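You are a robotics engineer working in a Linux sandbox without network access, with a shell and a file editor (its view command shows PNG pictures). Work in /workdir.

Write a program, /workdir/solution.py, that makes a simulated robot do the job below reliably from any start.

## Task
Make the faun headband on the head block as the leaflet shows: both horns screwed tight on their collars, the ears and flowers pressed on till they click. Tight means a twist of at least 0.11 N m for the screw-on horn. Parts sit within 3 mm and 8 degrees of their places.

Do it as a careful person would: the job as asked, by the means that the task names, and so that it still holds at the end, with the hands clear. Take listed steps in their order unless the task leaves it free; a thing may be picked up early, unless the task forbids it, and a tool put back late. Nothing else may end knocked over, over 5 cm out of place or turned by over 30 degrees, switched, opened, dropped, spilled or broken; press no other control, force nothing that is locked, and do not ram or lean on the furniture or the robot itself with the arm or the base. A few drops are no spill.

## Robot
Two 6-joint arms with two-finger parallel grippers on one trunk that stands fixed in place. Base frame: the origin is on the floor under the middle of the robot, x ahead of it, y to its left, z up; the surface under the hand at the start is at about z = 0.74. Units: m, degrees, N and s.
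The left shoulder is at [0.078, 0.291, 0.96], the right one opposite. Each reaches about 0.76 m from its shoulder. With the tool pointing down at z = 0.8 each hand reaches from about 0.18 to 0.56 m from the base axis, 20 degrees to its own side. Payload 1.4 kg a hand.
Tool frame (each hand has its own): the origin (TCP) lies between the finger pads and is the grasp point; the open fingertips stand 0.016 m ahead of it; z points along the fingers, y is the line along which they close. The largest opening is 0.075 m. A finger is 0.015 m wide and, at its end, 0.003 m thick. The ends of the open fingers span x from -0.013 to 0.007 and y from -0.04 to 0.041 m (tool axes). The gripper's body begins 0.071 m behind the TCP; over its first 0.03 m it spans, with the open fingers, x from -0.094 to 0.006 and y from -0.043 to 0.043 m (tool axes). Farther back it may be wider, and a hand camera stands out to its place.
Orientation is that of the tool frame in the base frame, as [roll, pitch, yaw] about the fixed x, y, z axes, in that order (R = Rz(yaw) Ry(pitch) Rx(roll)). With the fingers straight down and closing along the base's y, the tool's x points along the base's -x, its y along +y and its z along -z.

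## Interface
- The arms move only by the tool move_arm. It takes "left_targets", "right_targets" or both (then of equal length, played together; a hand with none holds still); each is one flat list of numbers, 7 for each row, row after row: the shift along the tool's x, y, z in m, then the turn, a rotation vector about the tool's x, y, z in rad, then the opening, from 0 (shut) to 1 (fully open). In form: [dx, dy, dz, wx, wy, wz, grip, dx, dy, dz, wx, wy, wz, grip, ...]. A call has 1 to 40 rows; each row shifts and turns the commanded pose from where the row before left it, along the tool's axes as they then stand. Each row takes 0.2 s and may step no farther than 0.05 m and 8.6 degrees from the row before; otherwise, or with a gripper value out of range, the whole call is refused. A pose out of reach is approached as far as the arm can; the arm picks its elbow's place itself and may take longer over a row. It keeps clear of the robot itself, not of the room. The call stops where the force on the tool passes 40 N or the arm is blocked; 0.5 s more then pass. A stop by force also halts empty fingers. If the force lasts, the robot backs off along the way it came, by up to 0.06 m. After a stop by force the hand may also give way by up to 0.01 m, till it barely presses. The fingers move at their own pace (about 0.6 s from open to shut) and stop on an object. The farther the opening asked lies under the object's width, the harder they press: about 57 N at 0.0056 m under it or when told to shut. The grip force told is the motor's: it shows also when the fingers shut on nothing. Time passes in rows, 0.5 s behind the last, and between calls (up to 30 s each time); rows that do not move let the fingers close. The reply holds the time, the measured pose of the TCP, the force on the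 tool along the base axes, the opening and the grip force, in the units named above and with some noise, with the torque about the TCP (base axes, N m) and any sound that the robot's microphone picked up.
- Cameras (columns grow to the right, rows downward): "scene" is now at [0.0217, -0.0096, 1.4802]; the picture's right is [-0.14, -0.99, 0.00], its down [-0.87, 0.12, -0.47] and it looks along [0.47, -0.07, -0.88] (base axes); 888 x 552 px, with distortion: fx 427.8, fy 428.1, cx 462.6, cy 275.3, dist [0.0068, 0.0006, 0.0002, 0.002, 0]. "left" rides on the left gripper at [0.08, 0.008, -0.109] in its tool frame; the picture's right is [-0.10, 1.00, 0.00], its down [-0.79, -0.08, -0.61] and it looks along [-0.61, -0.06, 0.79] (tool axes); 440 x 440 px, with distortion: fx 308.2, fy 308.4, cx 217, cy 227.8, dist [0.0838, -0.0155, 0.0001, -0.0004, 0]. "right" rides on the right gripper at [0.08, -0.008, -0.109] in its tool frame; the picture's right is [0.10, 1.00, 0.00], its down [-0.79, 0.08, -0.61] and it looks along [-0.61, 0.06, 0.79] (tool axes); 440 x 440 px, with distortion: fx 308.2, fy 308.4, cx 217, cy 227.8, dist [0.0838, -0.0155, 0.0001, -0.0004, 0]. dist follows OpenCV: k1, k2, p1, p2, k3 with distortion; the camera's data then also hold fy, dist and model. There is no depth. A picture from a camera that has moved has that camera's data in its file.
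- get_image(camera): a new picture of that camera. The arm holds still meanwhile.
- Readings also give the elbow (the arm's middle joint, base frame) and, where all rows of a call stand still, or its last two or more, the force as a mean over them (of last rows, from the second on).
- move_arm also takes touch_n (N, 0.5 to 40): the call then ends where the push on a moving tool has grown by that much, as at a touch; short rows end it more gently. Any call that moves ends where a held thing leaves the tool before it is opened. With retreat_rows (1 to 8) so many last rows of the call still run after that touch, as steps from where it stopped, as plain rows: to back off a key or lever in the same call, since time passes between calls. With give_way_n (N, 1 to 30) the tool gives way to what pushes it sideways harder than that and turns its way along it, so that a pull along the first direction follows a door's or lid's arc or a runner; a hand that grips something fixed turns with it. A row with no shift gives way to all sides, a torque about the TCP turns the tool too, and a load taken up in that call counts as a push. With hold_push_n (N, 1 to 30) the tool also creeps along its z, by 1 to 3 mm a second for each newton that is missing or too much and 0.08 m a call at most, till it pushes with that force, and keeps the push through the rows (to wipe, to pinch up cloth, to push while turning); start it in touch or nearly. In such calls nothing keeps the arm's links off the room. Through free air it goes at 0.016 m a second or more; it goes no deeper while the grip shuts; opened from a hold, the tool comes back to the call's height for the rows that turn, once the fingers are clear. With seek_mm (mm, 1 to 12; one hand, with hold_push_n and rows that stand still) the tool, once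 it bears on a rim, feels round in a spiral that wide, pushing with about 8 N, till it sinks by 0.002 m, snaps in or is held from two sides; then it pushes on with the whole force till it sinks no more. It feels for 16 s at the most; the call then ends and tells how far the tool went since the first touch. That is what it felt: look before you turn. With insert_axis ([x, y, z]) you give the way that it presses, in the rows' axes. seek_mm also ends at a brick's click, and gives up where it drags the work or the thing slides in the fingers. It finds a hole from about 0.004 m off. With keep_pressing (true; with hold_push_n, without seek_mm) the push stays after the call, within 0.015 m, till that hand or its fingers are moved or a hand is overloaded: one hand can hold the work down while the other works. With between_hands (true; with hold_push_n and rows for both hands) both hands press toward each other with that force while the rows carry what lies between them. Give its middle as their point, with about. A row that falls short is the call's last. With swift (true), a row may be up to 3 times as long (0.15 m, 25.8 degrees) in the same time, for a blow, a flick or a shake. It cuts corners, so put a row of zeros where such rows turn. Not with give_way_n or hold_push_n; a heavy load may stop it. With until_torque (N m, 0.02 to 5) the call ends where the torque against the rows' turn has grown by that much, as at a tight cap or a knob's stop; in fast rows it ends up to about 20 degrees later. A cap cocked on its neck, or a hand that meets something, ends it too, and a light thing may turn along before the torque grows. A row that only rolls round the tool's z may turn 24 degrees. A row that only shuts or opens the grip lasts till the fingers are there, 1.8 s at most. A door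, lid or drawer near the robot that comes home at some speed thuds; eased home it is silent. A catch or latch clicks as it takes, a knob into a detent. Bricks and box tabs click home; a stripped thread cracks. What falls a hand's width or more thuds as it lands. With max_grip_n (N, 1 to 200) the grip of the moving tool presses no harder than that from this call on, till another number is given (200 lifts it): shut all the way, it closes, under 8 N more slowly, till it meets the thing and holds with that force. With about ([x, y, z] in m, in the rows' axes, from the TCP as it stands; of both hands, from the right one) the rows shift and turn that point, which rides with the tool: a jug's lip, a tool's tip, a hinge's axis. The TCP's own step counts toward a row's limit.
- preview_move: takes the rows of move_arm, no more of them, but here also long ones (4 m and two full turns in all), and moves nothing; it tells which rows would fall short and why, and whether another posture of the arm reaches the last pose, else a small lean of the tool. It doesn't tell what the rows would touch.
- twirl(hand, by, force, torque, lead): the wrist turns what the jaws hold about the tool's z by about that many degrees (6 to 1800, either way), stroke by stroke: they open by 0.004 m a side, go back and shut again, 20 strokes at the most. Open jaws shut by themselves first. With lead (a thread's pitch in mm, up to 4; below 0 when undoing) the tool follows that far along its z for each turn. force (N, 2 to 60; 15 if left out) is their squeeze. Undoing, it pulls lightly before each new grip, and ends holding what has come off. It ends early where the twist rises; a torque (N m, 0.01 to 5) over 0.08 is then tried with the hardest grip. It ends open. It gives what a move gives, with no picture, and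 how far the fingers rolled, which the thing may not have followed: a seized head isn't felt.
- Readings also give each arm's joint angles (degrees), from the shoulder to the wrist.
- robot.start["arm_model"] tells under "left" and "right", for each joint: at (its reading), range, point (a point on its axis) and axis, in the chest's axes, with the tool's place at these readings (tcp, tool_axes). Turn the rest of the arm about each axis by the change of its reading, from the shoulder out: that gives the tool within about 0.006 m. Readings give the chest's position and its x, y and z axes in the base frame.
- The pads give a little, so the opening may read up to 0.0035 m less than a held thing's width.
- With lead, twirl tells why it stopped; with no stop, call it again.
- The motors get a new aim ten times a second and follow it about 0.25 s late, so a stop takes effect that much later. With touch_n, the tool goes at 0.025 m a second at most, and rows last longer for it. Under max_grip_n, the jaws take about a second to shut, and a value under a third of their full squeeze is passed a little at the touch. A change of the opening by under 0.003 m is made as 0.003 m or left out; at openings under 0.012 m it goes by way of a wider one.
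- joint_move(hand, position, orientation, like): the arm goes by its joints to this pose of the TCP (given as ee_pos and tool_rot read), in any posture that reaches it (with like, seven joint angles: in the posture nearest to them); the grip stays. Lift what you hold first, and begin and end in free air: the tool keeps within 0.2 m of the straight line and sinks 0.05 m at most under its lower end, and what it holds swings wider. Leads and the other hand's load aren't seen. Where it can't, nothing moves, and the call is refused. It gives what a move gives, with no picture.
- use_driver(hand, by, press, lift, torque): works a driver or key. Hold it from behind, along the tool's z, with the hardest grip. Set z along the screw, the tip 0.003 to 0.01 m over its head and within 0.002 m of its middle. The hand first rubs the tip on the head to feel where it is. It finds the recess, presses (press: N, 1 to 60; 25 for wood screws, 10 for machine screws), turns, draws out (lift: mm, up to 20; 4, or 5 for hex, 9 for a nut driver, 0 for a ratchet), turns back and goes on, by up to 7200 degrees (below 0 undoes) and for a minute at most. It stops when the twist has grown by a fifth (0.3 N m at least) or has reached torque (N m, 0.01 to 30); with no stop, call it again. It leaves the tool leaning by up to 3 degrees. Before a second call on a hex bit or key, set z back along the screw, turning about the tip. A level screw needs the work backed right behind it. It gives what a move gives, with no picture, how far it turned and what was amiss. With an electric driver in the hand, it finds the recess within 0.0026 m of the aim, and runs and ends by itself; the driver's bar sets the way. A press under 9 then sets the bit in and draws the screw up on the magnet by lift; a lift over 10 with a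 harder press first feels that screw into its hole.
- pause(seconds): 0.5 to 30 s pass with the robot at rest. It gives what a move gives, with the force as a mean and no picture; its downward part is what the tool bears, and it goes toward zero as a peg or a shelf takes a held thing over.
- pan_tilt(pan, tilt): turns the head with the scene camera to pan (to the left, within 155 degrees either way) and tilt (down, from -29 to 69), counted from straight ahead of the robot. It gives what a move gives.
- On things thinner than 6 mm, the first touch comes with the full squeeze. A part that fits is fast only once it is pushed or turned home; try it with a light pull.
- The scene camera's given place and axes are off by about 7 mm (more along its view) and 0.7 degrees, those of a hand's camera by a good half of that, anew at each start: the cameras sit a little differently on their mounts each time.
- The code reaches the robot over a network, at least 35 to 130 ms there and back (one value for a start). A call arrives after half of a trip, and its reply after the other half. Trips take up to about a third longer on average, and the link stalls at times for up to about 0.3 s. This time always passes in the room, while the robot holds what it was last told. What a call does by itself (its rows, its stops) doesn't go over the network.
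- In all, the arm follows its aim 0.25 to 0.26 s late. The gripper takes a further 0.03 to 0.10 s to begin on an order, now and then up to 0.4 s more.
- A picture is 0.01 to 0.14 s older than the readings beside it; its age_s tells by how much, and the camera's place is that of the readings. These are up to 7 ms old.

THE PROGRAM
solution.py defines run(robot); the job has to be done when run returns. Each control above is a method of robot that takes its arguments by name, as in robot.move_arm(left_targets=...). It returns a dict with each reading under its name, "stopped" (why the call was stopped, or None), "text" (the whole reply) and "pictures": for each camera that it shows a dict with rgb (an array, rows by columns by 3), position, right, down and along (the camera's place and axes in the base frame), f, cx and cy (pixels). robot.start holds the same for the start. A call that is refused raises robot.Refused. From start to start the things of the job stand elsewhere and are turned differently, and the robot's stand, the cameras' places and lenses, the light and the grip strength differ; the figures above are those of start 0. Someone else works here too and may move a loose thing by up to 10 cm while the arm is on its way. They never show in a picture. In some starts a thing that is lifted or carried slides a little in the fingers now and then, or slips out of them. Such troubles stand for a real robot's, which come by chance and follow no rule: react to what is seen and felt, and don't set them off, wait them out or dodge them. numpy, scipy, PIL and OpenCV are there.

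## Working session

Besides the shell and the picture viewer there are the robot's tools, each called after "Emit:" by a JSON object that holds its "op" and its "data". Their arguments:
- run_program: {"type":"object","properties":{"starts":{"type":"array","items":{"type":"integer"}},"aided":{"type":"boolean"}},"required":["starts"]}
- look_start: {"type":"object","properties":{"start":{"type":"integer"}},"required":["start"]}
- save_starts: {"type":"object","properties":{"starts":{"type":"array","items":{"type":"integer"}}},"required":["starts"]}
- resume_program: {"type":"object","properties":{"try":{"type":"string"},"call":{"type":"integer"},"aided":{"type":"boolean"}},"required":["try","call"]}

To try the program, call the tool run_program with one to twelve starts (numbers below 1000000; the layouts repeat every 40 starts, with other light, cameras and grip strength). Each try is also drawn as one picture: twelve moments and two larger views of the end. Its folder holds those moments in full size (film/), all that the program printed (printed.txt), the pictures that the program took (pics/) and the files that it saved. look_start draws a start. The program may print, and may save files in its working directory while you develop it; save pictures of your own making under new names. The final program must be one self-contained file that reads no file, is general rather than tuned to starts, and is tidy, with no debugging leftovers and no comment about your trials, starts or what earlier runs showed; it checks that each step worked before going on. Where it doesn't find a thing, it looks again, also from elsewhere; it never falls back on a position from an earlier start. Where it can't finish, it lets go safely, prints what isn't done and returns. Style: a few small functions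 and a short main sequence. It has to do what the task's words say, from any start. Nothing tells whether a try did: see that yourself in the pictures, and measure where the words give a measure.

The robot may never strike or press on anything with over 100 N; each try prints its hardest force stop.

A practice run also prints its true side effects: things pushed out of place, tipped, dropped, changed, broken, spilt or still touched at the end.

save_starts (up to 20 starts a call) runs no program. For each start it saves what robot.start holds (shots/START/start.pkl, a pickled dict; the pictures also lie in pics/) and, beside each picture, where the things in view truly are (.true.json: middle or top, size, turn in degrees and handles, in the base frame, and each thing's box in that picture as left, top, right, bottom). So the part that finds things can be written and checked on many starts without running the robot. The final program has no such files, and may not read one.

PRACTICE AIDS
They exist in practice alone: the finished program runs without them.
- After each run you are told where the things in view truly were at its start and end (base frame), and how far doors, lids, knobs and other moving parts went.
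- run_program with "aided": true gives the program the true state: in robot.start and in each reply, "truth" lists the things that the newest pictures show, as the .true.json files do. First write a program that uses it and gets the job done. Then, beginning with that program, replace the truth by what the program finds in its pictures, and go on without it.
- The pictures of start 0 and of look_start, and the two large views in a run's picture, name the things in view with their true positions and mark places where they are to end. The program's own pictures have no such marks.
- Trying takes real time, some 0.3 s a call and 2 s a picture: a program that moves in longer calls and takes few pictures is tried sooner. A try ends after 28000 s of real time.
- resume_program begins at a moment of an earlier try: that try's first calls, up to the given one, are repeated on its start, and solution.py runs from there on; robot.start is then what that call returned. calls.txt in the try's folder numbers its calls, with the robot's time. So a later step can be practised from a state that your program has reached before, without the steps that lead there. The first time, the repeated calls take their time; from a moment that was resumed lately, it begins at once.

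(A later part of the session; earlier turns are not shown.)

```bash
cd /workdir && cat src/10_bench.py src/11_plan.py
```

```text
# ---------------------------------------------------------------- looking and getting about

GAZES = np.array([downward(yaw, tilt, roll) for yaw in range(-120, 121, 15) for tilt in range(-30, 61, 15)
                  for roll in (-35, 0, 35)])


class Bench:
    """Both arms, the cameras and all that is known of the things in front of them."""

    def __init__(self, robot):
        self.robot, self.belief = robot, Belief()
        self.arms = [Arm(robot, self.belief, side) for side in ('left', 'right')]
        self.arms[0].other, self.arms[1].other = self.arms[::-1]
        self.scene = Camera(self.belief, None, np.eye(4), spread(0.6, 7), 'scene')
        self.board = Frame(self.belief, None, shift((430, 0, 749)), spread(0, 0), BOARD)
        self.head = Frame(self.belief, self.board, np.eye(4), spread((0.05, 0.05, 0.3), (0.3, 0.3, 0.1)), HEAD)
        self.leaflet = Frame(self.belief, self.board, shift(500 * X), spread(0, 0), LEAFLET)
        self.parts = kit(self.head)
        self.band = self.parts[0]

    def solids(self, *without):
        things = [self.board, self.head, self.leaflet, *self.arms, *(part for part in self.parts if part.found)]
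        links = [link for arm in self.arms if arm not in without for link in arm.links(arm.q)]
        fixed = [(STAND, np.eye(4)), (NEIGHBOURS, self.board.pose)]
        return [(thing.shape, thing.pose) for thing in things if thing not in without] + links + fixed

    def space(self, *without):
        return Space(self.board.pose, self.solids(*without))

    def held(self, arm):
        return next((part for part in self.parts if part.parent is arm), None)

    def idle(self):
        return [arm for arm in self.arms if not self.held(arm)]

    def go(self, arm, target, opening=None):
        """Takes the tool to a pose by a clear way, with the other arm parked if it is in the way."""
        if not arm.aim_known:
            arm.take_aim()
        part = self.held(arm)
        carried = apply(part.state, part.shape.skin[::len(part.shape.skin) // 150 + 1]) if part else np.zeros((0, 3))
        goal = posture(arm.base, target)
        crowded = Space(self.board.pose @ shift(-500 * Z), arm.other.solids([arm.other.q]))
        if arm.other in self.idle() and crowded.clearance(arm, np.linspace(arm.q, goal, 8)[1:], arm.opening, carried, 15).min() < 15:
            self.park(arm.other)
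        space = self.space(arm, part)
        if opening is not None and space.clearance(arm, arm.q[None], opening)[0] > 5:
            arm.fingers(opening)
        arm.follow(space.route(arm, goal, carried), 0.7 if part else 1.0)
        if opening is not None:
            arm.fingers(opening)

    def park(self, arm):
        goal = np.radians([55 * arm.sign, 0, 90, 75, 0, 0])
        if abs(goal - arm.q).max() > 0.1:
            arm.follow(self.space(arm).route(arm, goal, np.zeros((0, 3))))

    def picture(self, camera):
        return self.robot.get_image(camera=camera.name)['pictures'][camera.name]

    def look(self, camera):
        return self.study(View(self.picture(camera), camera))

    def look_with_both(self):
        return [self.look(arm.camera) for arm in self.arms]

    def study(self, view):
        """Fits all that a picture shows. The view's `shares` tell how well each thing was met."""
        view.balance(self.solids())
        near = [part for part in self.parts if part.found and (view.camera is self.scene or np.linalg.norm(part.centre - view.eye) < 400)]
        for thing in [self.head, self.board, *sorted(near, key=lambda part: part.parent is self.board)]:
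            if thing.parent is self.board and thing is not self.head:
                thing.loosen(1, 0.3)
                self.bed(thing)
            share = view.fit(thing, self.solids(thing), 0.75 if thing.parent in self.arms else 0.5)
            if thing.parent in self.arms and share is not None and share < 0.75:
                thing.slide(1.5)
                share = view.fit(thing, self.solids(thing))
            if share is not None:
                view.shares[thing] = share
        return view

    def jostle(self):
        """Allows for the head block and the band having given way to a touch."""
        self.head.loosen((0.03, 0.03, 0.4), (0.3, 0.3, 0.02), np.zeros(3))
        if self.band.parent is self.head:
            self.band.loosen((0.4, 1.5, 0.5), (0.4, 0.4, 0.3), np.zeros(3))

    def bed(self, part):
        """Uses the fact that a part lying about touches the board or the table."""
        points = apply(part.state, part.shape.skin)
        heights = points[:, 2] + BOARD_THICK * (abs(points[:, :2]) > BOARD_HALF).any(1)
        k, up = heights.argmin(), part.state[2, :3]
        slope = np.r_[np.cross(part.shape.skin[k], up), up] @ part.slope_from(self.board)
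        if abs(heights[k]) < 3:
            self.belief.measure(slope, -heights[k], 0.6)

    def viewpoint(self, arm, target, known=(), distance=(190, 240, 300, 370, 450), subject=None, avoid=()):
        """The cheapest tool pose with a free sight of a point, from another side than the `known` eyes."""
        tools = np.concatenate([shift(target) @ GAZES @ shift(-apply(arm.camera.state, (0, -0.2 * far, far))) for far in distance])
        q = posture(arm.base, tools)
        tools, q = tools[arm.slack(q) > 8], q[arm.slack(q) > 8]
        rays = apply(tools, arm.camera.state[:3, 3]) - target
        cost = np.linalg.norm(rays, axis=1) / 40 + np.linalg.norm(q - arm.q, axis=1)
        cost -= 6 * unit(rays)[:, 2] * (target[2] < self.board.pose[2, 3] + 50)
        for eye in known:
            cost += 10 * (unit(rays) @ unit(eye - target)) ** 4
        space, solids = Space(self.board.pose, [*self.solids(*self.idle()), *avoid]), self.solids(*self.idle(), subject)
        for k in np.argsort(cost):
            eye, sight = target + rays[k], np.r_[np.eye(3), -np.eye(3)] * 6 - rays[k]
            if space.clearance(arm, q[k:k + 1], FULL_OPENING, enough=25)[0] >= 25:
                first = np.min([shape.hit(apply(inverse(T), eye), sight @ T[:3, :3])[0] for shape, T in solids], axis=0)
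                if (first > 0.93).sum() >= 5:
                    return cost[k], tools[k]
        return NEVER, None

    def peer(self, target, known=(), arms=None, **options):
        """Looks at a point with the hand that suits best, or with the head if no hand has a free sight."""
        choices = [(*self.viewpoint(arm, target, known, **options), arm) for arm in arms or self.idle()]
        cost, tool, arm = min(choices, key=lambda choice: choice[0])
        if cost == NEVER:
            return self.look(self.scene)
        if arm.other in self.idle():
            self.park(arm.other)
        self.go(arm, tool, FULL_OPENING)
        return self.look(arm.camera)

    def find_board(self):
        """Finds the head block, and with it the board, in the head camera's picture."""
        for tilt in (56, 48, 64):
            self.robot.pan_tilt(pan=0, tilt=tilt)
            picture = self.picture(self.scene)
            self.scene.state = camera_pose(picture)
            view, height, shifts = View(picture, self.scene), TABLE + BOARD_THICK + 90, lattice((60, 60, 0), 3)
            ahead, finds = (abs(view.plane(height)[..., :2] - (450, 0)) < 300).all(-1), []
            for pixel in view.blobs(['head'], ahead, 50, 4):
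                at = view.at_height(pixel, height) - 90 * Z
                scores = view.match(HEAD, [shift(at)], shifts, np.zeros_like(ahead))[0]
                finds.append(Find(scores.max(), None, shift(at + shifts[scores.argmax()])))
            for find in best(finds, 4):
                self.board.put(None, find.pose, (0.1, 0.1, 1.5), (8, 8, 2))
                view.balance(self.solids())
                if all((view.fit(thing, self.solids(thing)) or 0) >= 0.5 for thing in (self.head, self.board)):
                    return view
        raise Trouble('the head block is not in sight')

    def find_leaflet(self, view):
        """Finds the leaflet behind the board. If it is not made out, it counts as standing right at the board's edge."""
        def fit_from(at, least=NEVER):
            self.leaflet.put(self.board, self.board.pose @ shift(at) @ turn(Y, 27), (0.1, 1, 2.5), (8, 8, 0.5))
            return view.fit(self.leaflet, self.solids(self.leaflet), least) or 0
        if fit_from(max(lattice((30, 60, 0), 15) + (200, 0, -BOARD_THICK), key=fit_from), 0.5) < 0.5:
            fit_from((165, 0, -BOARD_THICK))

    def find_parts(self, view):
        """Searches a picture for the parts whose places are not known: first the band, which may hide others."""
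        for parts in ([self.band], self.parts):
            views, finds = [view.keep(self.solids())], []
            for kind in dict.fromkeys(part.kind for part in parts if not part.found):
                rough = [best(guesses(views, kind, at, 0.7 * kind.shape.radius + 5), 2) for at in leads(views[0], self.board.pose, kind)]
                finds += [refine(views, self.board.pose, find) for find in best(sum(rough, []), 8)]
            self.adopt([find._replace(score=find.score - 0.2 * find.kind.blunders_near(find.pose)) for find in finds])

    def adopt(self, finds):
        """Gives the best finds to the parts that are missing, one to a place. Twins get the seats on their sides."""
        for score, kind, T in best(finds, len(finds)):
            part = next((part for part in self.parts if part.kind is kind and not part.found), None)
            rivals = [other for other in self.parts if other.found and other.overlaps(kind.shape, T)]
            if part and score > max([CONVINCING, *(other.found for other in rivals)]):
                for other in rivals:
                    other.found = 0
                part.put(self.board, T, 3, 2.5)
                part.found = score
        for a, b in itertools.combinations([part for part in self.parts if part.found and part.parent is self.board], 2):
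            if a.kind is b.kind and (a.centre - b.centre)[1] * a.seat[1, 3] < 0:
                a.seat, b.seat = b.seat, a.seat

    def inspect(self, part):
        """Finds out from two sides where a loose part lies, and whether it is not rather one that looks alike."""
        at, views = part.centre, []
        for _ in range(2):
            views.append(self.peer(at, [view.eye for view in views], subject=part).keep(self.solids(part)))
        kinds = dict.fromkeys(other.kind for other in self.parts if not other.done and other.kind.resembles(part.kind))
        rough = [find for kind in kinds for find in guesses(views, kind, ground(self.board.pose, at), 15 + kind.shape.radius / 5)]
        find, = best([refine(views, self.board.pose, find) for find in [Find(0, part.kind, part.pose), *rough]], 1)
        part.found = 0
        self.adopt([find])
        if not part.found:
            part.kind.blunders.append(at)
            raise Trouble('it is not where it was')

    def search(self, part):
        """Looks for a part with the head, then with the hands, behind the head block first."""
        for arm in self.arms:
            self.park(arm)
        view = self.look(self.scene)
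        for other in self.parts:
            if other.parent is self.board and view.denies(other):
                other.found = 0
        self.find_parts(view)
        for x, y in ((130, 0), (60, 130), (60, -130), (-150, 0), (100, 330), (100, -330), (-120, 300), (-120, -300)):
            if not part.found:
                self.find_parts(self.peer(apply(self.board.pose, (x, y, 15)), distance=(300, 370)))
        if not part.found:
            raise Trouble('it is nowhere to be seen')

    def calibrate(self, arm):
        """Learns where the camera sits on the hand, then how far the joints are off, from views of the board."""
        for opening in (15, FULL_OPENING):
            arm.fingers(opening)
            View(self.picture(arm.camera), arm.camera).fit(arm, [])
        eyes = []
        for x, y, distance in ((0, 0, 400), (0, 60, 360), (0, 0, 300), (-60, 300, 300), (60, 220, 300), (0, 40, 260), (0, 0, 260)):
            target = apply(self.board.pose, (x, y * arm.sign, 170 if y < 100 else 30))
            eyes.append(self.peer(target, eyes[-2:], [arm], distance=[distance]).eye)
        self.park(arm)

    def survey(self):
        for arm in self.arms:
            arm.take_aim()
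            arm.follow([np.r_[arm.q[0], np.radians([0, 90, 75]), arm.q[4:]]])
            self.park(arm)
        view = self.find_board()
        self.find_leaflet(view)
        self.find_parts(view)
        for arm in self.arms:
            self.calibrate(arm)


# ---------------------------------------------------------------- choosing grasps

Leg = namedtuple('Leg', 'arm grasp end where')


def apart(tools, tool):
    """How far the hand has to move between tool poses."""
    corners = box((-60, -40, -60), (20, 40, 0))
    return np.linalg.norm(apply(tools, corners) - apply(tool, corners), axis=-1).mean(-1)


class Planner:
    """Finds the cheapest chain of grasps that takes a part to its seat, by way of the table or the other hand."""

    def __init__(self, bench, part, grasps=None):
        self.bench, self.part, self.grasps = bench, part, grasps or part.kind.grasps
        self.space = bench.space(part, *bench.arms)

    def costs(self, T, rise=LIFT, extra=0.0, space=None):
        """For each arm and grasp, the cost of taking or leaving the part at a pose."""
        tools = T @ self.grasps.tools
        costs = np.zeros((2, 1)) + self.grasps.risks + extra
        for mishap in self.part.mishaps:
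            costs += (6 - apart(tools, mishap) / 15).clip(0)
        for arm, cost in zip(self.bench.arms, costs):
            slack, gaps = np.full(len(cost), 90.0), np.full(len(cost), 7.0)
            stops = [(np.eye(4), shift(-back * Z)) for back in (0, 12, BACK)] + [(shift(rise * Z), np.eye(4))]
            for up, back in stops:
                left = np.flatnonzero(cost < NEVER)
                q = posture(arm.base, up @ tools[left] @ back)
                slack[left] = np.minimum(slack[left], arm.slack(q))
                q, left = q[slack[left] > 2], left[slack[left] > 2]
                clear = (space or self.space).clearance(arm, q, self.grasps.widths[left] + SPARE, enough=7, skim=5)
                gaps[left] = np.minimum(gaps[left], clear)
                cost[(gaps < 0.3) | (slack <= 2)] = NEVER
            cost += 8 / (gaps.clip(0) + 0.7) + 150 / slack.clip(2) ** 2
        return costs

    def seats(self):
        """The poses in which the part may be set on, and their costs. A horn needs room for its first turn."""
        part = self.part
        seats = [part.seat @ turn(Z, yaw) for yaw in (range(0, 360, 15) if part.kind.turns or part.shape is HORN else [0])]
        costs = np.array([self.costs(part.host.pose @ seat, part.stem + 15, self.grasps.fitting) for seat in seats])
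        if part.shape is HORN:
            costs = np.maximum.reduce([np.roll(costs, k, 0) for k in range(3)])
            costs[1:] += 60
        return seats, costs

    def spots(self):
        """Two free points of the board on either side."""
        for side in (1, -1):
            spots = apply(self.bench.board.pose, [(x, y * side, 0) for x in range(-100, 41, 20) for y in range(140, 381, 20)])
            free = self.space.tree.query(spots)[0].clip(None, min(self.part.shape.radius, 70) + 15)
            inward = np.linalg.norm(spots[:, :2] - (370, 150 * side), axis=1)
            for _ in range(2):
                spot = spots[(free - inward / 15).argmax()]
                free[np.linalg.norm(spots - spot, axis=1) < 70] = 0
                yield spot

    def rests(self):
        """Poses in which the part may be set down and stays as it is set."""
        part = self.part
        downs = [-part.pose[2, :3]] if part.shape is HORN else part.kind.downs[:part.kind.steady]
        for spot, down in itertools.product(self.spots(), downs):
            for T in part.kind.lying(down, spot, 30):
                feet = apply(inverse(self.bench.board.pose) @ T, part.shape.points)
                gap = self.space.tree.query(apply(T, part.shape.skin[::5]), distance_upper_bound=6)[0].min()
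                if gap > 6 and (abs(feet[feet[:, 2] < 4, :2]) < BOARD_HALF - 3).all():
                    yield T

    def refuge(self):
        """The lowest pose in which a badly held part can be left on the board."""
        part, arm = self.part, self.part.parent
        turned = GAZES @ part.state
        centres, lowest = apply(turned, part.shape.centre), apply(turned, part.shape.points)[..., 2].min(1)
        turned[:, :3, 3] -= np.c_[centres[:, :2], lowest]
        places = np.concatenate([shift(spot) @ turned for spot in self.spots()])
        q = posture(arm.base, places @ inverse(part.state))
        free = (arm.slack(q) > 15) & (self.space.clearance(arm, q, arm.opening + SPARE) > 1)
        if not free.any():
            raise Trouble('it cannot be set down')
        return places[free][apply(places[free], part.shape.centre)[:, 2].argmin()]

    def touch(self):
        """The arm and the grasp that suit the part best where it is."""
        costs = self.costs(self.part.pose, 10)
        if costs.min() == NEVER:
            raise Trouble('no hand reaches it')
        a, g = np.unravel_index(costs.argmin(), costs.shape)
        return self.bench.arms[a], self.grasps.tools[g], self.grasps.widths[g]

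    def first_grasp(self):
        try:
            arm, g, *_ = self.plan()[0]
        except Trouble:
            if self.part.parent in self.bench.arms:
                raise
            return Planner(self.bench, self.part, self.part.kind.askew).touch()
        return arm, self.grasps.tools[g], self.grasps.widths[g]

    def meetings(self):
        """Poses in the air, over the board, in which the part may pass from hand to hand."""
        x, y, z = self.bench.board.pose[:3, 3]
        at = np.clip(x, 370, 440), y - np.copysign(130, y), z + 230
        return [pose(R, at - R @ self.part.shape.centre) for R in Rotation.random(250, random_state=0).as_matrix()]

    def regrasps(self, totals, stations):
        """For each station the costs after passing it, and for each grasp the one before."""
        for T, costs, where in stations:
            arrive = totals + costs
            if where == 'table':
                yield arrive.min() + costs + 3, np.broadcast_to(arrive.argmin(), totals.shape), T, where
            for giver, cost in enumerate(arrive if where == 'air' else []):
                held = np.flatnonzero(cost < NEVER)
                if len(held):
                    passed = cost[held, None] + self.part.kind.crowding[held]
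                    reached = passed.min(0) + costs + 3
                    reached[giver] = NEVER
                    yield reached, np.tile(held[passed.argmin(0)] + giver * len(cost), (2, 1)), T, where

    def beginnings(self, keep):
        """The costs of the first grasps: the present one if it is kept, else any new one."""
        part, holds = self.part, np.array([self.part.parent is arm for arm in self.bench.arms])
        if keep:
            grasp = (apart(self.grasps.tools, inverse(part.state)) + abs(self.grasps.widths - part.parent.opening)).argmin()
            self.grasps = self.grasps._replace(tools=self.grasps.tools.copy())
            self.grasps.tools[grasp] = inverse(part.state)
            return np.where(np.outer(holds, np.arange(len(self.grasps.tools)) == grasp), 0, NEVER)
        if holds.any():
            return self.costs(part.pose, 0, np.where(holds, NEVER, 0)[:, None], self.bench.space(part, part.parent.other))
        return self.costs(part.pose)

    def plan(self, keep=False):
        """The legs of the best way."""
        arms, totals, (seats, endings) = self.bench.arms, self.beginnings(keep), self.seats()
        ways, best, stations = np.full(totals.shape, None), (NEVER, []), None
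        for count in range(4):
            seat, a, g = np.unravel_index((totals + endings).argmin(), endings.shape)
            if totals[a, g] + endings[seat, a, g] < best[0]:
                best = totals[a, g] + endings[seat, a, g], [*(ways[a, g] or []), Leg(arms[a], g, seats[seat], 'seat')]
            if best[0] < endings.min() + 10 + 8 * count or count == 3:
                break
            stations = stations or [*[(T, self.costs(T), 'table') for T in self.rests()],
                                    *[(T, self.costs(T, 0), 'air') for T in self.meetings() if self.part.shape is not COLLAR]]
            before = ways.copy()
            for reached, source, T, where in list(self.regrasps(totals, stations)):
                for a, g in np.argwhere(reached < totals):
                    came = np.unravel_index(source[a, g], totals.shape)
                    ways[a, g] = [*(before[came] or []), Leg(arms[came[0]], came[1], T, where)]
                totals = np.minimum(totals, reached)
        if not best[1]:
            raise Trouble('no grasp takes it to its seat')
        return best[1]
```

```bash
cd /workdir && cat devtail.py t4.py mk.sh lg.sh om.py ed.py lib.py; ls runs | tail -20; du -sh runs
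```

```text
# ================================================================ development only
import pickle as _pk, time as _time, os as _os, traceback as _tb, zlib as _zl
np.set_printoptions(precision=2, suppress=True, linewidth=200)
class DEV: t=0; calls=0; pics=0; log=None; rec=None; bench=None; t0=_time.time(); truth=None; out='.'
def say(*a):
    if DEV.log is None: DEV.log=open(DEV.out+'/log.txt','w')
    print(f'[{DEV.t:6.1f} c{DEV.calls}]',*[round(float(x),2) if isinstance(x,(float,np.floating)) else x for x in a],file=DEV.log,flush=True)
def nm(x): return getattr(x,'name','board' if x.shape is BOARD else 'head')
class Spy:
    def __init__(s,robot): s.r=robot; s.start=robot.start; s.Refused=robot.Refused; DEV.rec=open('rec.pkl','wb'); _pk.dump(robot.start,DEV.rec)
    def __getattr__(s,name):
        def f(**kw):
            DEV.calls+=1
            try: r=getattr(s.r,name)(**kw)
            except s.Refused as e: say('REFUSED',name,e); _pk.dump((name,kw,str(e)),DEV.rec); raise
            DEV.t=r.get('t',DEV.t); DEV.last=r if name!='get_image' else getattr(DEV,'last',None); _pk.dump((name,kw,r),DEV.rec); DEV.rec.flush()
            if name=='get_image': DEV.pics+=1; DEV.truth=r.get('truth')
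            else:
                odd=[l for l in r['text'].splitlines() if not l.startswith(('t:','left_','right_','chest','head pan','right joints allow','left joints allow'))]
                if odd or r['stopped']: say('  TEXT',name,r['stopped'],odd)
            return r
        return f
def overlay(b,v,sc=2):
    im=cv2.resize((255*(v.rgb[:,:,::-1]/255)**0.75).astype(np.uint8),None,fx=sc,fy=sc,interpolation=cv2.INTER_CUBIC)
    for t in [b.board,b.head,b.leaflet,*b.arms,*[p for p in b.parts if p.found]]:
        _,uv,n,ln,*_=v.outline(t.shape,t.pose,b.solids(t)); sh=getattr(v,'shares',{}).get(t,1)
        for p,nn,l in zip(uv,n,ln):
            d=nn[::-1]*[1,-1]*min(l,4)/4
            cv2.line(im,tuple(((p-d+.5)*sc*16-8).astype(int)),tuple(((p+d+.5)*sc*16-8).astype(int)),(255,255,0) if sh is None or sh>=.4 else (0,0,255),1,cv2.LINE_AA,4)
    return np.ascontiguousarray(im if v.camera is b.scene else im[::-1,::-1])
def snap(b,v,tag=''):
    cv2.imwrite(f'{DEV.out}/o{DEV.pics:03d}{tag}.jpg',overlay(b,v),[1,85])
def wrap(cls,name,after=None,before=None):
    old=getattr(cls,name)
    def new(s,*a,**k):
        m=before(s,*a,**k) if before else None
        r=old(s,*a,**k)
        if after: after(s,r,m,*a,**k)
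        return r
    setattr(cls,name,new)
def tw(T): t=to_twist(T); return np.r_[np.degrees(t[:3]),t[3:]].round(1)
def _look(s,v,m,*a,**k):
    cam=v.camera
    say(f' pic{DEV.pics}',cam.name,'fix',tw(inverse(m)@inverse(s.board.pose)@(cam.parent or cam).pose),' '.join(f'{nm(t).replace("left ","L").replace("right ","R")}:{x:.2f}' for t,x in v.shares.items() if x is not None)); snap(s,v)
    whole=v.paint(s.solids()); got={}
    for t,x in v.shares.items():
        if (x or 0)>0.65:
            own=v.paint([(t.shape,t.pose)])
            for c in set(t.shape.colours):
                px=(v.tones-cam.tint)[(cv2.erode(np.uint8((own==NUMBER[c])&(whole==own)),np.ones((3,3)))>0)&(v.valid>0)]
                if len(px)>8: got[str(c)]=px[np.random.default_rng(0).integers(len(px),size=40)]
    _pk.dump((cam.name,got),open(DEV.out+'/tones.pkl','ab'))
wrap(Bench,'study',_look,lambda s,v:inverse(s.board.pose)@(v.camera.parent or v.camera).pose)
wrap(Bench,'adopt',lambda s,r,m,fs:say(' adopt',[(p.name,*p.centre.round().tolist(),round(angle(p.pose[:3,2],Z))) for p in m if p.found],'missing',[p.name for p in m if not p.found],'top',max([f.score for f in fs],default=0)),lambda s,fs:[p for p in s.parts if not p.found])
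wrap(Bench,'find_parts',lambda s,r,m,v:snap(s,v,'f'))
def _settle(s,r,m,T,point=(0,0,0),*a,**k): say('  settle',s.name,r,DEV.calls-m,apply(T,point)-apply(s.pose,point),tw(T@inverse(s.pose))[:3])
wrap(Arm,'settle',_settle,lambda *a,**k:DEV.calls)
def save(b,tag):
    fr=b.belief.frames; skip=('belief','robot','shape','kind','other','camera','span','host')
    _pk.dump((b.belief.cov,[{k:(fr.index(v) if k=='parent' and v else v) for k,v in f.__dict__.items() if k not in skip} for f in fr]),open(f'{DEV.out}/ck{DEV.calls}.pkl','wb')); say('CHECKPOINT',tag)
def restore(b,path):
    b.belief.cov,ds=_pk.load(open(path,'rb')); fr=b.belief.frames
    for f,d in zip(fr,ds):
        f.__dict__.update({k:v for k,v in d.items() if k not in('stem',)}); f.parent=None if d['parent'] is None else fr[d['parent']]
    for a in b.arms: a.shape=hand_shape(round(a.opening*4)/4)
NAMES={'headband':'vine headband','collar':'moss collar','horn':'screw-on horn','left ear':'left faun ear','right ear':'right faun ear','pink rose':'pink rose','daisy':'white daisy','sunflower':'yellow sunflower','red rose':'red rose'}
def tname(p): return [v for k,v in NAMES.items() if p.name.endswith(k)][0]
def resumed(robot,run,call):
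    import glob
    d=sorted(glob.glob('/workdir/runs/%s*'%run),key=len)[0]
    class R: pass
    r=R(); r.start=_pk.load(open(d+'/rec.pkl','rb')); r.Refused=robot.Refused
    s=Spy(r); s.r=robot; b=Maker(s); restore(b,f'{d}/ck{call}.pkl'); DEV.calls=call; return b
def off(p): T=p.offset; return np.r_[np.degrees(T[:2,2]),yaw_of(T),T[:3,3]].round(1)
wrap(Arm,'fingers',lambda s,r,m,*a,**k:a[0]==0 and say('  fingers',s.name,a,'->',s.opening,DEV.last[s.name+'_finger_force']))
wrap(Planner,'plan',lambda s,r,m,*a,**k:say('PLAN',s.part.name,' | '.join(f'{l.arm.name} w{s.grasps.widths[l.grasp]} {s.grasps.tools[l.grasp][:3,2]} {l.where}' for l in r),round(yaw_of(r[-1].end))))
def _state(tag): return lambda s,r,m,*a,**k:say(tag,[p for p in a if isinstance(p,Part)][0].name,r,off([p for p in a if isinstance(p,Part)][0]),'band',off(s.band),'head',tw(s.head.state)[2:5])
for _n in('lower','confirm','turn_of','press','poke'): wrap(Maker,_n,_state(_n.upper()))
wrap(Maker,'pinch',None,lambda s,a,p,tool,*x:setattr(DEV,'tool',tool))
wrap(Maker,'grab',lambda s,r,m,p:say('GRABBED',p.name,p.parent.name,tw(DEV.tool@p.state)))
wrap(Planner,'touch',lambda s,r,m:say('TOUCH',s.part.name,r[0].name,r[2],r[1][:3,1:3].T.ravel()))
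wrap(Maker,'survey',lambda s,r,m:save(s,'survey')); wrap(Maker,'fit_on',lambda s,r,m,p:save(s,p.name+' cpu %d'%_time.process_time()))
wrap(Maker,'straighten',lambda s,r,m:say('STRAIGHT',off(s.band),[off(p)[5] for p in s.parts]))
wrap(Maker,'look_with_both',lambda s,r,m:[say('   off',off(p)) for p in s.parts if p.parent in s.arms])
wrap(Arm,'follow',lambda s,r,m,*a,**k:len(a)>2 and say('  twist',s.twist,DEV.last[s.name+'_ft_force']))
def _push(s,*a,**k): DEV.pushing=True; return s.pose
def _pushed(s,r,m,pt,f,*a,**k): DEV.pushing=False; say('  pushed',f,apply(s.pose,pt)-apply(m,pt),tw(s.pose@inverse(m))[:3],s.heard)
wrap(Arm,'push',_pushed,_push); DEV.pushing=False
wrap(Arm,'send',lambda s,r,m,*a,**k:DEV.pushing and say('   force',DEV.last[s.name+'_ft_force']))
_print=print
def print(*a,**k):
    if 'file' in k: return _print(*a,**k)
    say('PRINT',*a,[f.name for f in _tb.extract_tb(__import__('sys').exc_info()[2]) if f.name!='new'][2:]); _print(*a)
_run=run
def run(robot):
    try: _run(Spy(robot))
    except Exception: say(_tb.format_exc()); _print(_tb.format_exc()[-100:])
cd /workdir; cat src/*.py devtail.py $1 > solution.py
# lg.sh run fromcall tocall [pattern to drop]
d=$(ls -d /workdir/runs/$1* | head -1); awk -v a=$2 -v b=$3 '{if(match($0,/ c[0-9]+\]/)) c=substr($0,RSTART+2,RLENGTH-3)+0; if(c>=a&&c<=b) print}' $d/log.txt | grep -vE "${4:-settle}" | tr -s ' ' | cut -c1-${W:-200}
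import sys,cv2,glob,os
from mont import mont
d=sorted(glob.glob('/workdir/runs/%s*'%sys.argv[1]),key=len)[0]; cols=int(sys.argv[2]); n=int(sys.argv[3]); ims=[]
for a in sys.argv[4:]:
    lo,hi=a.split('-') if '-' in a else (a,a)
    for k in range(int(lo),int(hi)+1):
        for f in glob.glob(f'{d}/o{k:03d}*.jpg')[:1]:
            i=cv2.imread(f)
            if os.environ.get('CROP') and i.shape[0]==880: x0,y0,x1,y1=map(int,os.environ['CROP'].split(',')); i=i[y0:y1,x0:x1]
            i=cv2.resize(i,(n,n*i.shape[0]//i.shape[1]),interpolation=cv2.INTER_AREA); cv2.putText(i,str(k),(4,14),0,0.5,(0,255,255),1); ims.append(i)
mont(ims,cols)
import glob
def sub(f,a,b):
    f=glob.glob('/workdir/src/%s_*'%f)[0] if f[:2].isdigit() else '/workdir/'+f
    s=open(f).read(); assert s.count(a)==1,(f,s.count(a),a); open(f,'w').write(s.replace(a,b))
def between(f,a,b,new):
    f=glob.glob('/workdir/src/%s_*'%f)[0] if f[:2].isdigit() else '/workdir/'+f
    s=open(f).read(); assert s.count(a)==1,(f,s.count(a),a); i=s.index(a); j=s.index(b,i+1) if b else len(s); open(f,'w').write(s[:i]+new+s[j:])
import glob,pickle,sys,time,os
exec(''.join(open(f).read() for f in sorted(glob.glob('/workdir/src/*.py')))+open('/workdir/devtail.py').read())
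DEV.out='/workdir/v'
def rundir(r): return sorted(glob.glob('/workdir/runs/%s*'%r),key=len)[0]
def records(r):
    f=open(rundir(r)+'/rec.pkl','rb'); out=[]
    while True:
        try: out.append(pickle.load(f))
        except EOFError: return out
class Replay:
    Refused=RuntimeError
    def __init__(s,r,first=0): s.rec=records(r); s.start=s.rec[0]; s.k=first
    def __getattr__(s,name):
        def f(**kw):
            s.k+=1; n,k,r=s.rec[s.k]; assert n==name,(s.k,n,name); return r
        return f
019_start6
019_start7
019_start8
019_start9
020_start12
020_start13
020_start14
020_start15
020_start16
020_start17
020_start18
020_start19
020_start20
020_start21
020_start22
020_start23
021_start0
021_start1
021_start13
021_start14
2.0G	runs
```

```bash
cd /workdir && ls runs/021_start0 | head -30; ls runs/021_start0 | wc -l; cat runs/021_start0/printed.txt | tail -30; W=190 sh lg.sh 021_start0 0 2000 "settle|   off|fingers| pic" | head -150
```

```text
calls.txt
ck126.pkl
ck167.pkl
ck46.pkl
ck88.pkl
film.png
log.txt
o001f.jpg
o004.jpg
o005.jpg
o006.jpg
o007.jpg
o008.jpg
o009.jpg
o010.jpg
o013.jpg
o014.jpg
o015.jpg
o016.jpg
o017.jpg
o018.jpg
o019.jpg
o020.jpg
o021.jpg
o022.jpg
o023.jpg
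o024.jpg
o025.jpg
o026.jpg
o027.jpg
156
right horn: it is not on its stud
right horn: it is not on its stud
right horn: it is not on its stud
right horn: it is not on its stud
right horn: it is not on its stud
right horn: it is not on its stud
right horn: it is not on its stud
right horn: it is not on its stud
right horn: the right arm cannot reach that far
Not finished: the right horn could not be fitted. Still to fit: right horn, left horn, left ear, right ear, left pink rose, right pink rose, left daisy, right daisy, sunflower, red rose
[ 17.1 c8] adopt [('headband', 541.0, 231.0, 816.0, 0)] missing ['left collar', 'right collar', 'left horn', 'right horn', 'left ear', 'right ear', 'left pink rose', 'right pink rose', 'left
[ 17.1 c8] adopt [('right collar', 475.0, -434.0, 758.0, 14), ('left collar', 593.0, -188.0, 759.0, 15), ('right horn', 456.0, -284.0, 763.0, 97), ('left horn', 627.0, 139.0, 759.0, 88), ('l
[ 125.0 c46] CHECKPOINT survey
[ 133.7 c50] adopt [('headband', 534.0, 224.0, 814.0, 0)] missing ['right daisy'] top 0.67
[ 133.7 c50] PLAN headband left w6 [ 0.61 -0.35 -0.71] seat 0
[ 153.6 c60] GRABBED headband left [-0. 0.1 -0.1 -0.8 0.1 -0.5]
[ 153.6 c60] PLAN headband left w6 [ 0.61 -0.35 -0.71] seat 0
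[ 190.2 c84] LOWER headband None [ 0. -0.4 -0.1 0.4 -0.4 -0.1] band [ 0. -0.4 -0.1 0.4 -0.4 -0.1] head [ 0.1 -0.1 0.1]
[ 194.7 c88] CONFIRM headband None [-0.2 -0. -0.3 0.6 -0.3 -0.4] band [-0.2 -0. -0.3 0.6 -0.3 -0.4] head [ 0.2 -0.1 0.1]
[ 194.7 c88] CHECKPOINT headband cpu 49
[ 211.8 c93] adopt [('right collar', 455.0, -438.0, 753.0, 1)] missing ['right daisy'] top 0.96
[ 211.8 c93] PLAN right collar right w40 [ 0.22 0.13 -0.97] seat 30
[ 233.4 c106] GRABBED right collar right [-0.1 0.4 0.6 0.8 0.8 -2.5]
[ 233.4 c106] PLAN right collar right w40 [ 0.23 0.13 -0.96] seat 15
[ 263.7 c122] LOWER right collar None [-0.1 -0.5 15.4 -0.3 0.9 0.8] band [-0.1 0.1 -0.4 0.2 0.3 -0.3] head [ 0.2 -0.1 0.1]
[ 268.9 c126] CONFIRM right collar None [ 0.2 0.1 15. -0.3 0.8 0.7] band [-0. 0.1 -0.7 0.1 0.4 -0.4] head [0.4 0. 0. ]
[ 268.9 c126] CHECKPOINT right collar cpu 68
[ 285.8 c132] adopt [('left collar', 578.0, -193.0, 753.0, 1)] missing ['right daisy'] top 0.94
[ 285.8 c132] PLAN left collar right w40 [ 0.35 0.35 -0.87] seat 15
[ 308.2 c145] GRABBED left collar right [ 1.1 -0.8 0.4 -0.8 -0.4 -1.7]
[ 308.2 c145] PLAN left collar right w40 [ 0.34 0.33 -0.88] seat 15
[ 337.8 c163] LOWER left collar None [-0.6 -0.1 14.4 0.8 0.2 1.8] band [ 0. -0.1 -0.5 -0.1 -0.1 -0.2] head [ 0.1 -0.4 0.3]
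[ 342.6 c167] CONFIRM left collar None [-0.6 -0.2 15.1 0.7 -0.2 0.5] band [ 0.1 -0.1 -0.5 -0.1 -0.3 -0.3] head [ 0.1 -0.4 0.3]
[ 342.6 c167] CHECKPOINT left collar cpu 86
[ 359.4 c173] adopt [('right horn', 438.0, -287.0, 760.0, 103)] missing ['right daisy'] top 0.67
[ 359.4 c173] PLAN right horn right w32 [0. 1. 0.] seat 0
[ 375.6 c182] GRABBED right horn right [ 0.1 0.4 -1.9 -0.4 -0.6 0.6]
[ 375.6 c182] PLAN right horn right w32 [-0.03 1. -0. ] table | right w32 [ 0. 0.97 -0.26] seat 0
[ 409.8 c192] adopt [('right horn', 509.0, -389.0, 759.0, 104)] missing ['right daisy'] top 0.68
[ 409.8 c192] PLAN right horn right w32 [ 0. 0.97 -0.26] seat 0
[ 432.4 c205] GRABBED right horn right [ 0.3 0.2 -0.3 -0.3 2.5 1.5]
[ 432.4 c205] PLAN right horn right w32 [-0. 0.96 -0.26] seat 0
[ 460.1 c223] LOWER right horn None [ 0.1 0.5 0.1 -0.2 -0.3 6.6] band [ 0.5 -0.2 -0.4 -0.1 -0.3 0.1] head [-0.1 -0.4 0.1]
[ 473.2 c225] twist -0.01 [-1.4, -0.9, -1.9]
[ 476.1 c229] CONFIRM right horn None [ 1.5 0.8 -88.8 -0.2 0. 6.4] band [ 0.9 0.1 -0.4 -0.1 -0.1 -0.2] head [-0. -0.4 0.2]
[ 504.7 c238] twist 0.05 [2.7, 6.9, 0.3]
[ 511.3 c241] TURN_OF right horn 143.33 [ -0.1 -0.2 126.7 -0.3 0.3 5.7] band [ 0. -0.2 -0.1 -0.2 -0.2 -0.1] head [ 0.1 -0.3 0.1]
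[ 524.0 c244] twist 0.07 [0.6, -3.3, 0.3]
[ 530.7 c247] TURN_OF right horn 68.49 [ 0.5 -0.8 58.2 -0.8 1. 5.5] band [ 0.1 -0.2 -0. -0.4 -0.4 -0.1] head [ 0.1 -0.3 0.1]
[ 542.1 c250] twist 0.02 [0.8, 5.4, -0.1]
[ 548.6 c253] PRINT right horn: it is not on its stud ['screw', 'turn_of']
[ 571.2 c264] twist 0.08 [-0.6, -4.7, -0.9]
[ 577.8 c267] PRINT right horn: it is not on its stud ['screw', 'turn_of']
[ 601.1 c278] twist 0.02 [0.8, -0.9, 0.1]
[ 607.7 c281] TURN_OF right horn 6.89 [ 0.6 -0.5 55.3 -0.5 0.9 5.2] band [ 0.1 -0.2 -0.1 -0.8 -0.2 -0. ] head [-0. -0.1 -0. ]
[ 622.1 c286] twist 0.06 [1.4, 0.1, 0.6]
[ 628.9 c289] PRINT right horn: it is not on its stud ['screw', 'turn_of']
[ 651.7 c300] twist 0.02 [1.6, 7.9, 0.4]
[ 658.5 c303] PRINT right horn: it is not on its stud ['screw', 'turn_of']
[ 680.2 c313] twist -0.02 [2.3, 7.8, 0.5]
[ 686.8 c316] TURN_OF right horn -4.57 [ 0.1 0.1 54.9 -0.4 0.1 4.5] band [ 0.1 -0.1 -0.1 -0.8 -0.3 -0.1] head [ 0.1 -0. -0.1]
[ 698.1 c319] twist 0.03 [0.1, -0.5, -0.6]
[ 704.9 c322] PRINT right horn: it is not on its stud ['screw', 'turn_of']
[ 729.0 c334] twist 0.03 [0.7, -1.3, 0.2]
[ 735.6 c337] PRINT right horn: it is not on its stud ['screw', 'turn_of']
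[ 760.7 c349] twist 0.03 [-0.8, -3.8, -2.1]
[ 767.3 c352] TURN_OF right horn -3.66 [ 0.4 -0.1 66.7 -0.2 0.3 3.8] band [ 0.2 -0.1 -0. -0.8 -0.3 -0.2] head [ 0.1 0. -0. ]
[ 781.3 c357] twist 0.0 [1.7, 8.8, 0.6]
[ 788.4 c360] TURN_OF right horn -2.32 [-0.1 -0.2 69. -0.4 0. 3.7] band [ 0.1 -0.2 -0.1 -0.7 -0.3 -0.1] head [0.2 0. 0. ]
[ 799.7 c363] twist -0.02 [-0.1, 1.0, -1.4]
[ 806.3 c366] PRINT right horn: it is not on its stud ['screw', 'turn_of']
[ 830.9 c378] twist 0.07 [1.7, 0.7, -0.8]
[ 837.5 c381] TURN_OF right horn 1.46 [ 0.8 0.3 67.5 -0.7 0.3 3.1] band [-0. -0.1 -0.3 -0.8 -0.5 -0.1] head [0.4 0.1 0.1]
[ 851.8 c386] twist -0.01 [1.1, 3.6, -1.0]
[ 858.4 c389] TURN_OF right horn -0.43 [-0.5 -0.4 68. -0. 0.3 2.9] band [-0.4 -0.1 -0.3 -0.6 -0.5 -0.1] head [0.3 0.1 0. ]
[ 872.4 c394] twist 0.06 [0.1, -3.2, -1.9]
[ 878.8 c397] PRINT right horn: it is not on its stud ['screw', 'turn_of']
[ 902.4 c408] twist 0.05 [-0.3, -4.9, -0.9]
[ 909.0 c411] TURN_OF right horn 2.44 [ 0.9 0.1 65.5 -0.5 0.3 2.3] band [-0.3 -0. 0. -0.8 -0.6 -0.2] head [ 0.2 0.2 -0. ]
[ 920.8 c414] twist 0.0 [2.1, 7.5, 1.0]
[ 927.5 c417] TURN_OF right horn 19.85 [ 0.7 -0.7 45.7 -0.4 0.9 2.2] band [-0.1 -0.1 -0.1 -0.9 -0.4 -0.1] head [0.2 0.2 0. ]
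[ 941.6 c420] twist -0.11 [1.9, 5.2, -0.7]
[ 948.2 c423] TURN_OF right horn 34.45 [-0.6 -0.8 11.2 -0.2 1.3 2.1] band [-0.1 -0.1 -0.4 -0.9 -0.2 -0.1] head [ 0.4 0.2 -0.1]
[ 962.7 c427] twist 0.01 [1.6, 5.0, -0.1]
[ 969.3 c430] TURN_OF right horn 4.97 [-0.1 -0.2 6.3 -0.3 0.8 1.8] band [-0.3 -0.1 -0.4 -0.9 -0.1 -0.1] head [0.4 0.2 0. ]
[ 986.6 c434] twist 0.12 [1.1, -3.0, -0.7]
[ 993.2 c437] TURN_OF right horn 0.52 [-0.1 -0.1 5.7 -0.2 0.3 1.5] band [-0.2 -0.1 -0.5 -0.9 -0.1 -0.1] head [0.5 0.1 0.1]
[1009.4 c442] twist 0.07 [0.0, -11.7, -1.2]
[1016.0 c445] TURN_OF right horn -0.17 [-0.3 -0.1 5.9 -0.4 0.3 1.2] band [ 0.1 -0.2 -0.7 -0.8 -0.1 -0.1] head [0.7 0.1 0.1]
[1029.6 c449] twist 0.12 [2.6, -0.5, -0.7]
[1036.2 c452] TURN_OF right horn 0.06 [-0.4 -0. 5.8 -0.1 0.2 0.8] band [-0.3 -0.2 -0.8 -0.9 0. -0. ] head [0.8 0.1 0.1]
[1049.3 c456] twist 0.05 [2.8, -4.2, -0.3]
[1055.9 c459] TURN_OF right horn -0.54 [-0.6 -0.2 6.4 0. 0.1 0.7] band [-0.2 -0.2 -1. -1. 0.2 0. ] head [1. 0. 0.1]
[1068.7 c462] twist 0.02 [3.3, 3.5, 0.1]
[1075.3 c465] TURN_OF right horn 0.45 [-0.7 -0.3 5.9 0. 0.3 0.6] band [-0.2 -0.2 -1.2 -0.9 0.2 0. ] head [1.2 0.1 0. ]
[1087.5 c468] twist 0.03 [1.8, -5.3, -1.5]
[1094.3 c471] TURN_OF right horn 0.15 [-0.7 -0.2 5.8 0.1 0.2 0.5] band [-0.2 -0.1 -1.4 -0.9 0.2 0. ] head [ 1.3 0.2 -0.1]
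[1112.6 c476] twist -0.12 [0.3, 4.2, 0.2]
[1119.2 c479] TURN_OF right horn 0.64 [-0.6 -0.4 5.1 -0.2 0.3 0.4] band [-0.1 -0.2 -1.5 -0.9 0.1 0. ] head [ 1.5 0.1 -0.2]
[1134.8 c484] twist -0.04 [2.1, -3.4, -1.8]
[1141.8 c487] TURN_OF right horn 0.62 [-0.4 -0.1 4.5 -0.3 0.1 0.3] band [-0.1 -0.3 -1.7 -0.9 -0. 0. ] head [ 1.6 0.1 -0.2]
[1153.6 c490] twist 0.02 [4.5, 6.9, 1.2]
[1160.2 c493] TURN_OF right horn -0.83 [-0.6 -0.3 5.4 -0.2 0.1 0.2] band [-0.1 -0.3 -2. -0.8 -0.1 -0.1] head [ 1.8 0.1 -0.3]
[1175.1 c498] twist 0.03 [3.1, 0.4, -0.3]
[1181.9 c501] TURN_OF right horn 3.73 [-0.7 -0.1 1.6 -0.2 0.4 0.1] band [-0. -0.3 -2.3 -0.8 -0.2 -0.1] head [ 2.1 -0. -0.4]
[1197.4 c506] twist 0.09 [2.3, -1.9, 0.8]
[1204.0 c509] TURN_OF right horn 1.77 [-0.6 -0. -0.1 -0.1 0.2 -0.1] band [-0.3 -0.2 -2.3 -0.8 -0.3 -0. ] head [ 2.2 -0. -0.4]
[1222.3 c514] twist 0.06 [3.0, 0.1, 0.6]
[1229.0 c517] TURN_OF right horn -0.96 [-0.8 0.2 0.8 0. -0.1 -0.4] band [-0.3 -0.3 -2.4 -0.8 -0.2 0.1] head [ 2.1 -0.1 -0.3]
[1247.8 c522] twist -0.01 [1.0, 3.2, -0.5]
[1254.4 c525] TURN_OF right horn -0.45 [-0.7 0.2 1.3 -0. -0.2 -0.6] band [-0.2 -0.3 -2.4 -0.7 -0.1 -0. ] head [ 2.1 0.1 -0.2]
[1269.6 c530] twist -0.07 [1.4, 1.7, 0.9]
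[1276.2 c533] TURN_OF right horn -0.12 [-0.9 0.1 1.4 0.2 -0.2 -0.6] band [-0.2 -0.3 -2.5 -0.8 -0.1 -0. ] head [ 2.2 -0.1 -0.2]
[1285.1 c538] TEXT move_arm stopped in row 3 (right hand): the torque grew by the amount asked; the commanded pose is now the measured one ['stopped in row 3 (right hand): the torque grew by
[1288.4 c542] TURN_OF right horn -1.34 [-0.8 -0. 2.7 0.2 -0.1 -0.8] band [-0.5 -0.2 -2.4 -0.8 0.2 -0.1] head [ 2.2 -0.1 -0.1]
[1303.5 c547] twist 0.08 [1.8, 1.5, -0.5]
[1310.1 c550] TURN_OF right horn -0.9 [-0.8 -0.2 3.6 -0.1 -0.1 -0.7] band [-0.2 -0.3 -2.5 -0.7 0. -0.1] head [ 2.2 -0. -0.1]
[1325.4 c555] twist 0.03 [1.8, -1.5, -2.0]
[1332.0 c558] TURN_OF right horn -0.73 [-0.8 -0.2 4.4 -0.1 -0.2 -0.6] band [-0.1 -0.3 -2.6 -0.8 -0.1 -0.1] head [ 2.3 0. -0.1]
[1347.9 c563] twist -0.09 [1.5, 2.1, -2.2]
[1354.5 c566] TURN_OF right horn 2.02 [-0.9 -0.1 2.3 -0.1 -0. -0.5] band [-0.1 -0.3 -2.7 -0.8 -0.3 -0.1] head [ 2.3 0.1 -0.1]
[1371.3 c571] twist 0.13 [2.4, 0.6, -0.7]
[1377.8 c574] TURN_OF right horn 2.25 [-0.8 -0.3 0.1 -0.1 0.3 -0.5] band [-0.2 -0.3 -2.8 -0.8 -0.4 -0.1] head [ 2.5 -0. -0.2]
[1395.5 c579] twist 0.09 [0.1, -0.6, 0.9]
[1402.2 c582] TURN_OF right horn 0.01 [-0.7 -0.1 0.1 -0.2 -0. -0.6] band [-0.2 -0.3 -2.9 -0.7 -0.5 -0.1] head [ 2.6 -0. -0.1]
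[1418.6 c587] twist 0.08 [2.7, 0.6, -0.2]
[1425.2 c590] TURN_OF right horn -0.08 [-0.8 0.2 0.2 0.1 -0.2 -0.6] band [-0.2 -0.3 -3. -0.7 -0.4 -0.1] head [ 2.6 0. -0.2]
[1425.2 c590] PRINT right horn: the right arm cannot reach that far ['screw', 'line']
[1427.2 c591] PRINT Not finished: the right horn could not be fitted. Still to fit: right horn, left horn, left ear, right ear, left pink rose, right pink rose, left daisy, right daisy, sunf
```

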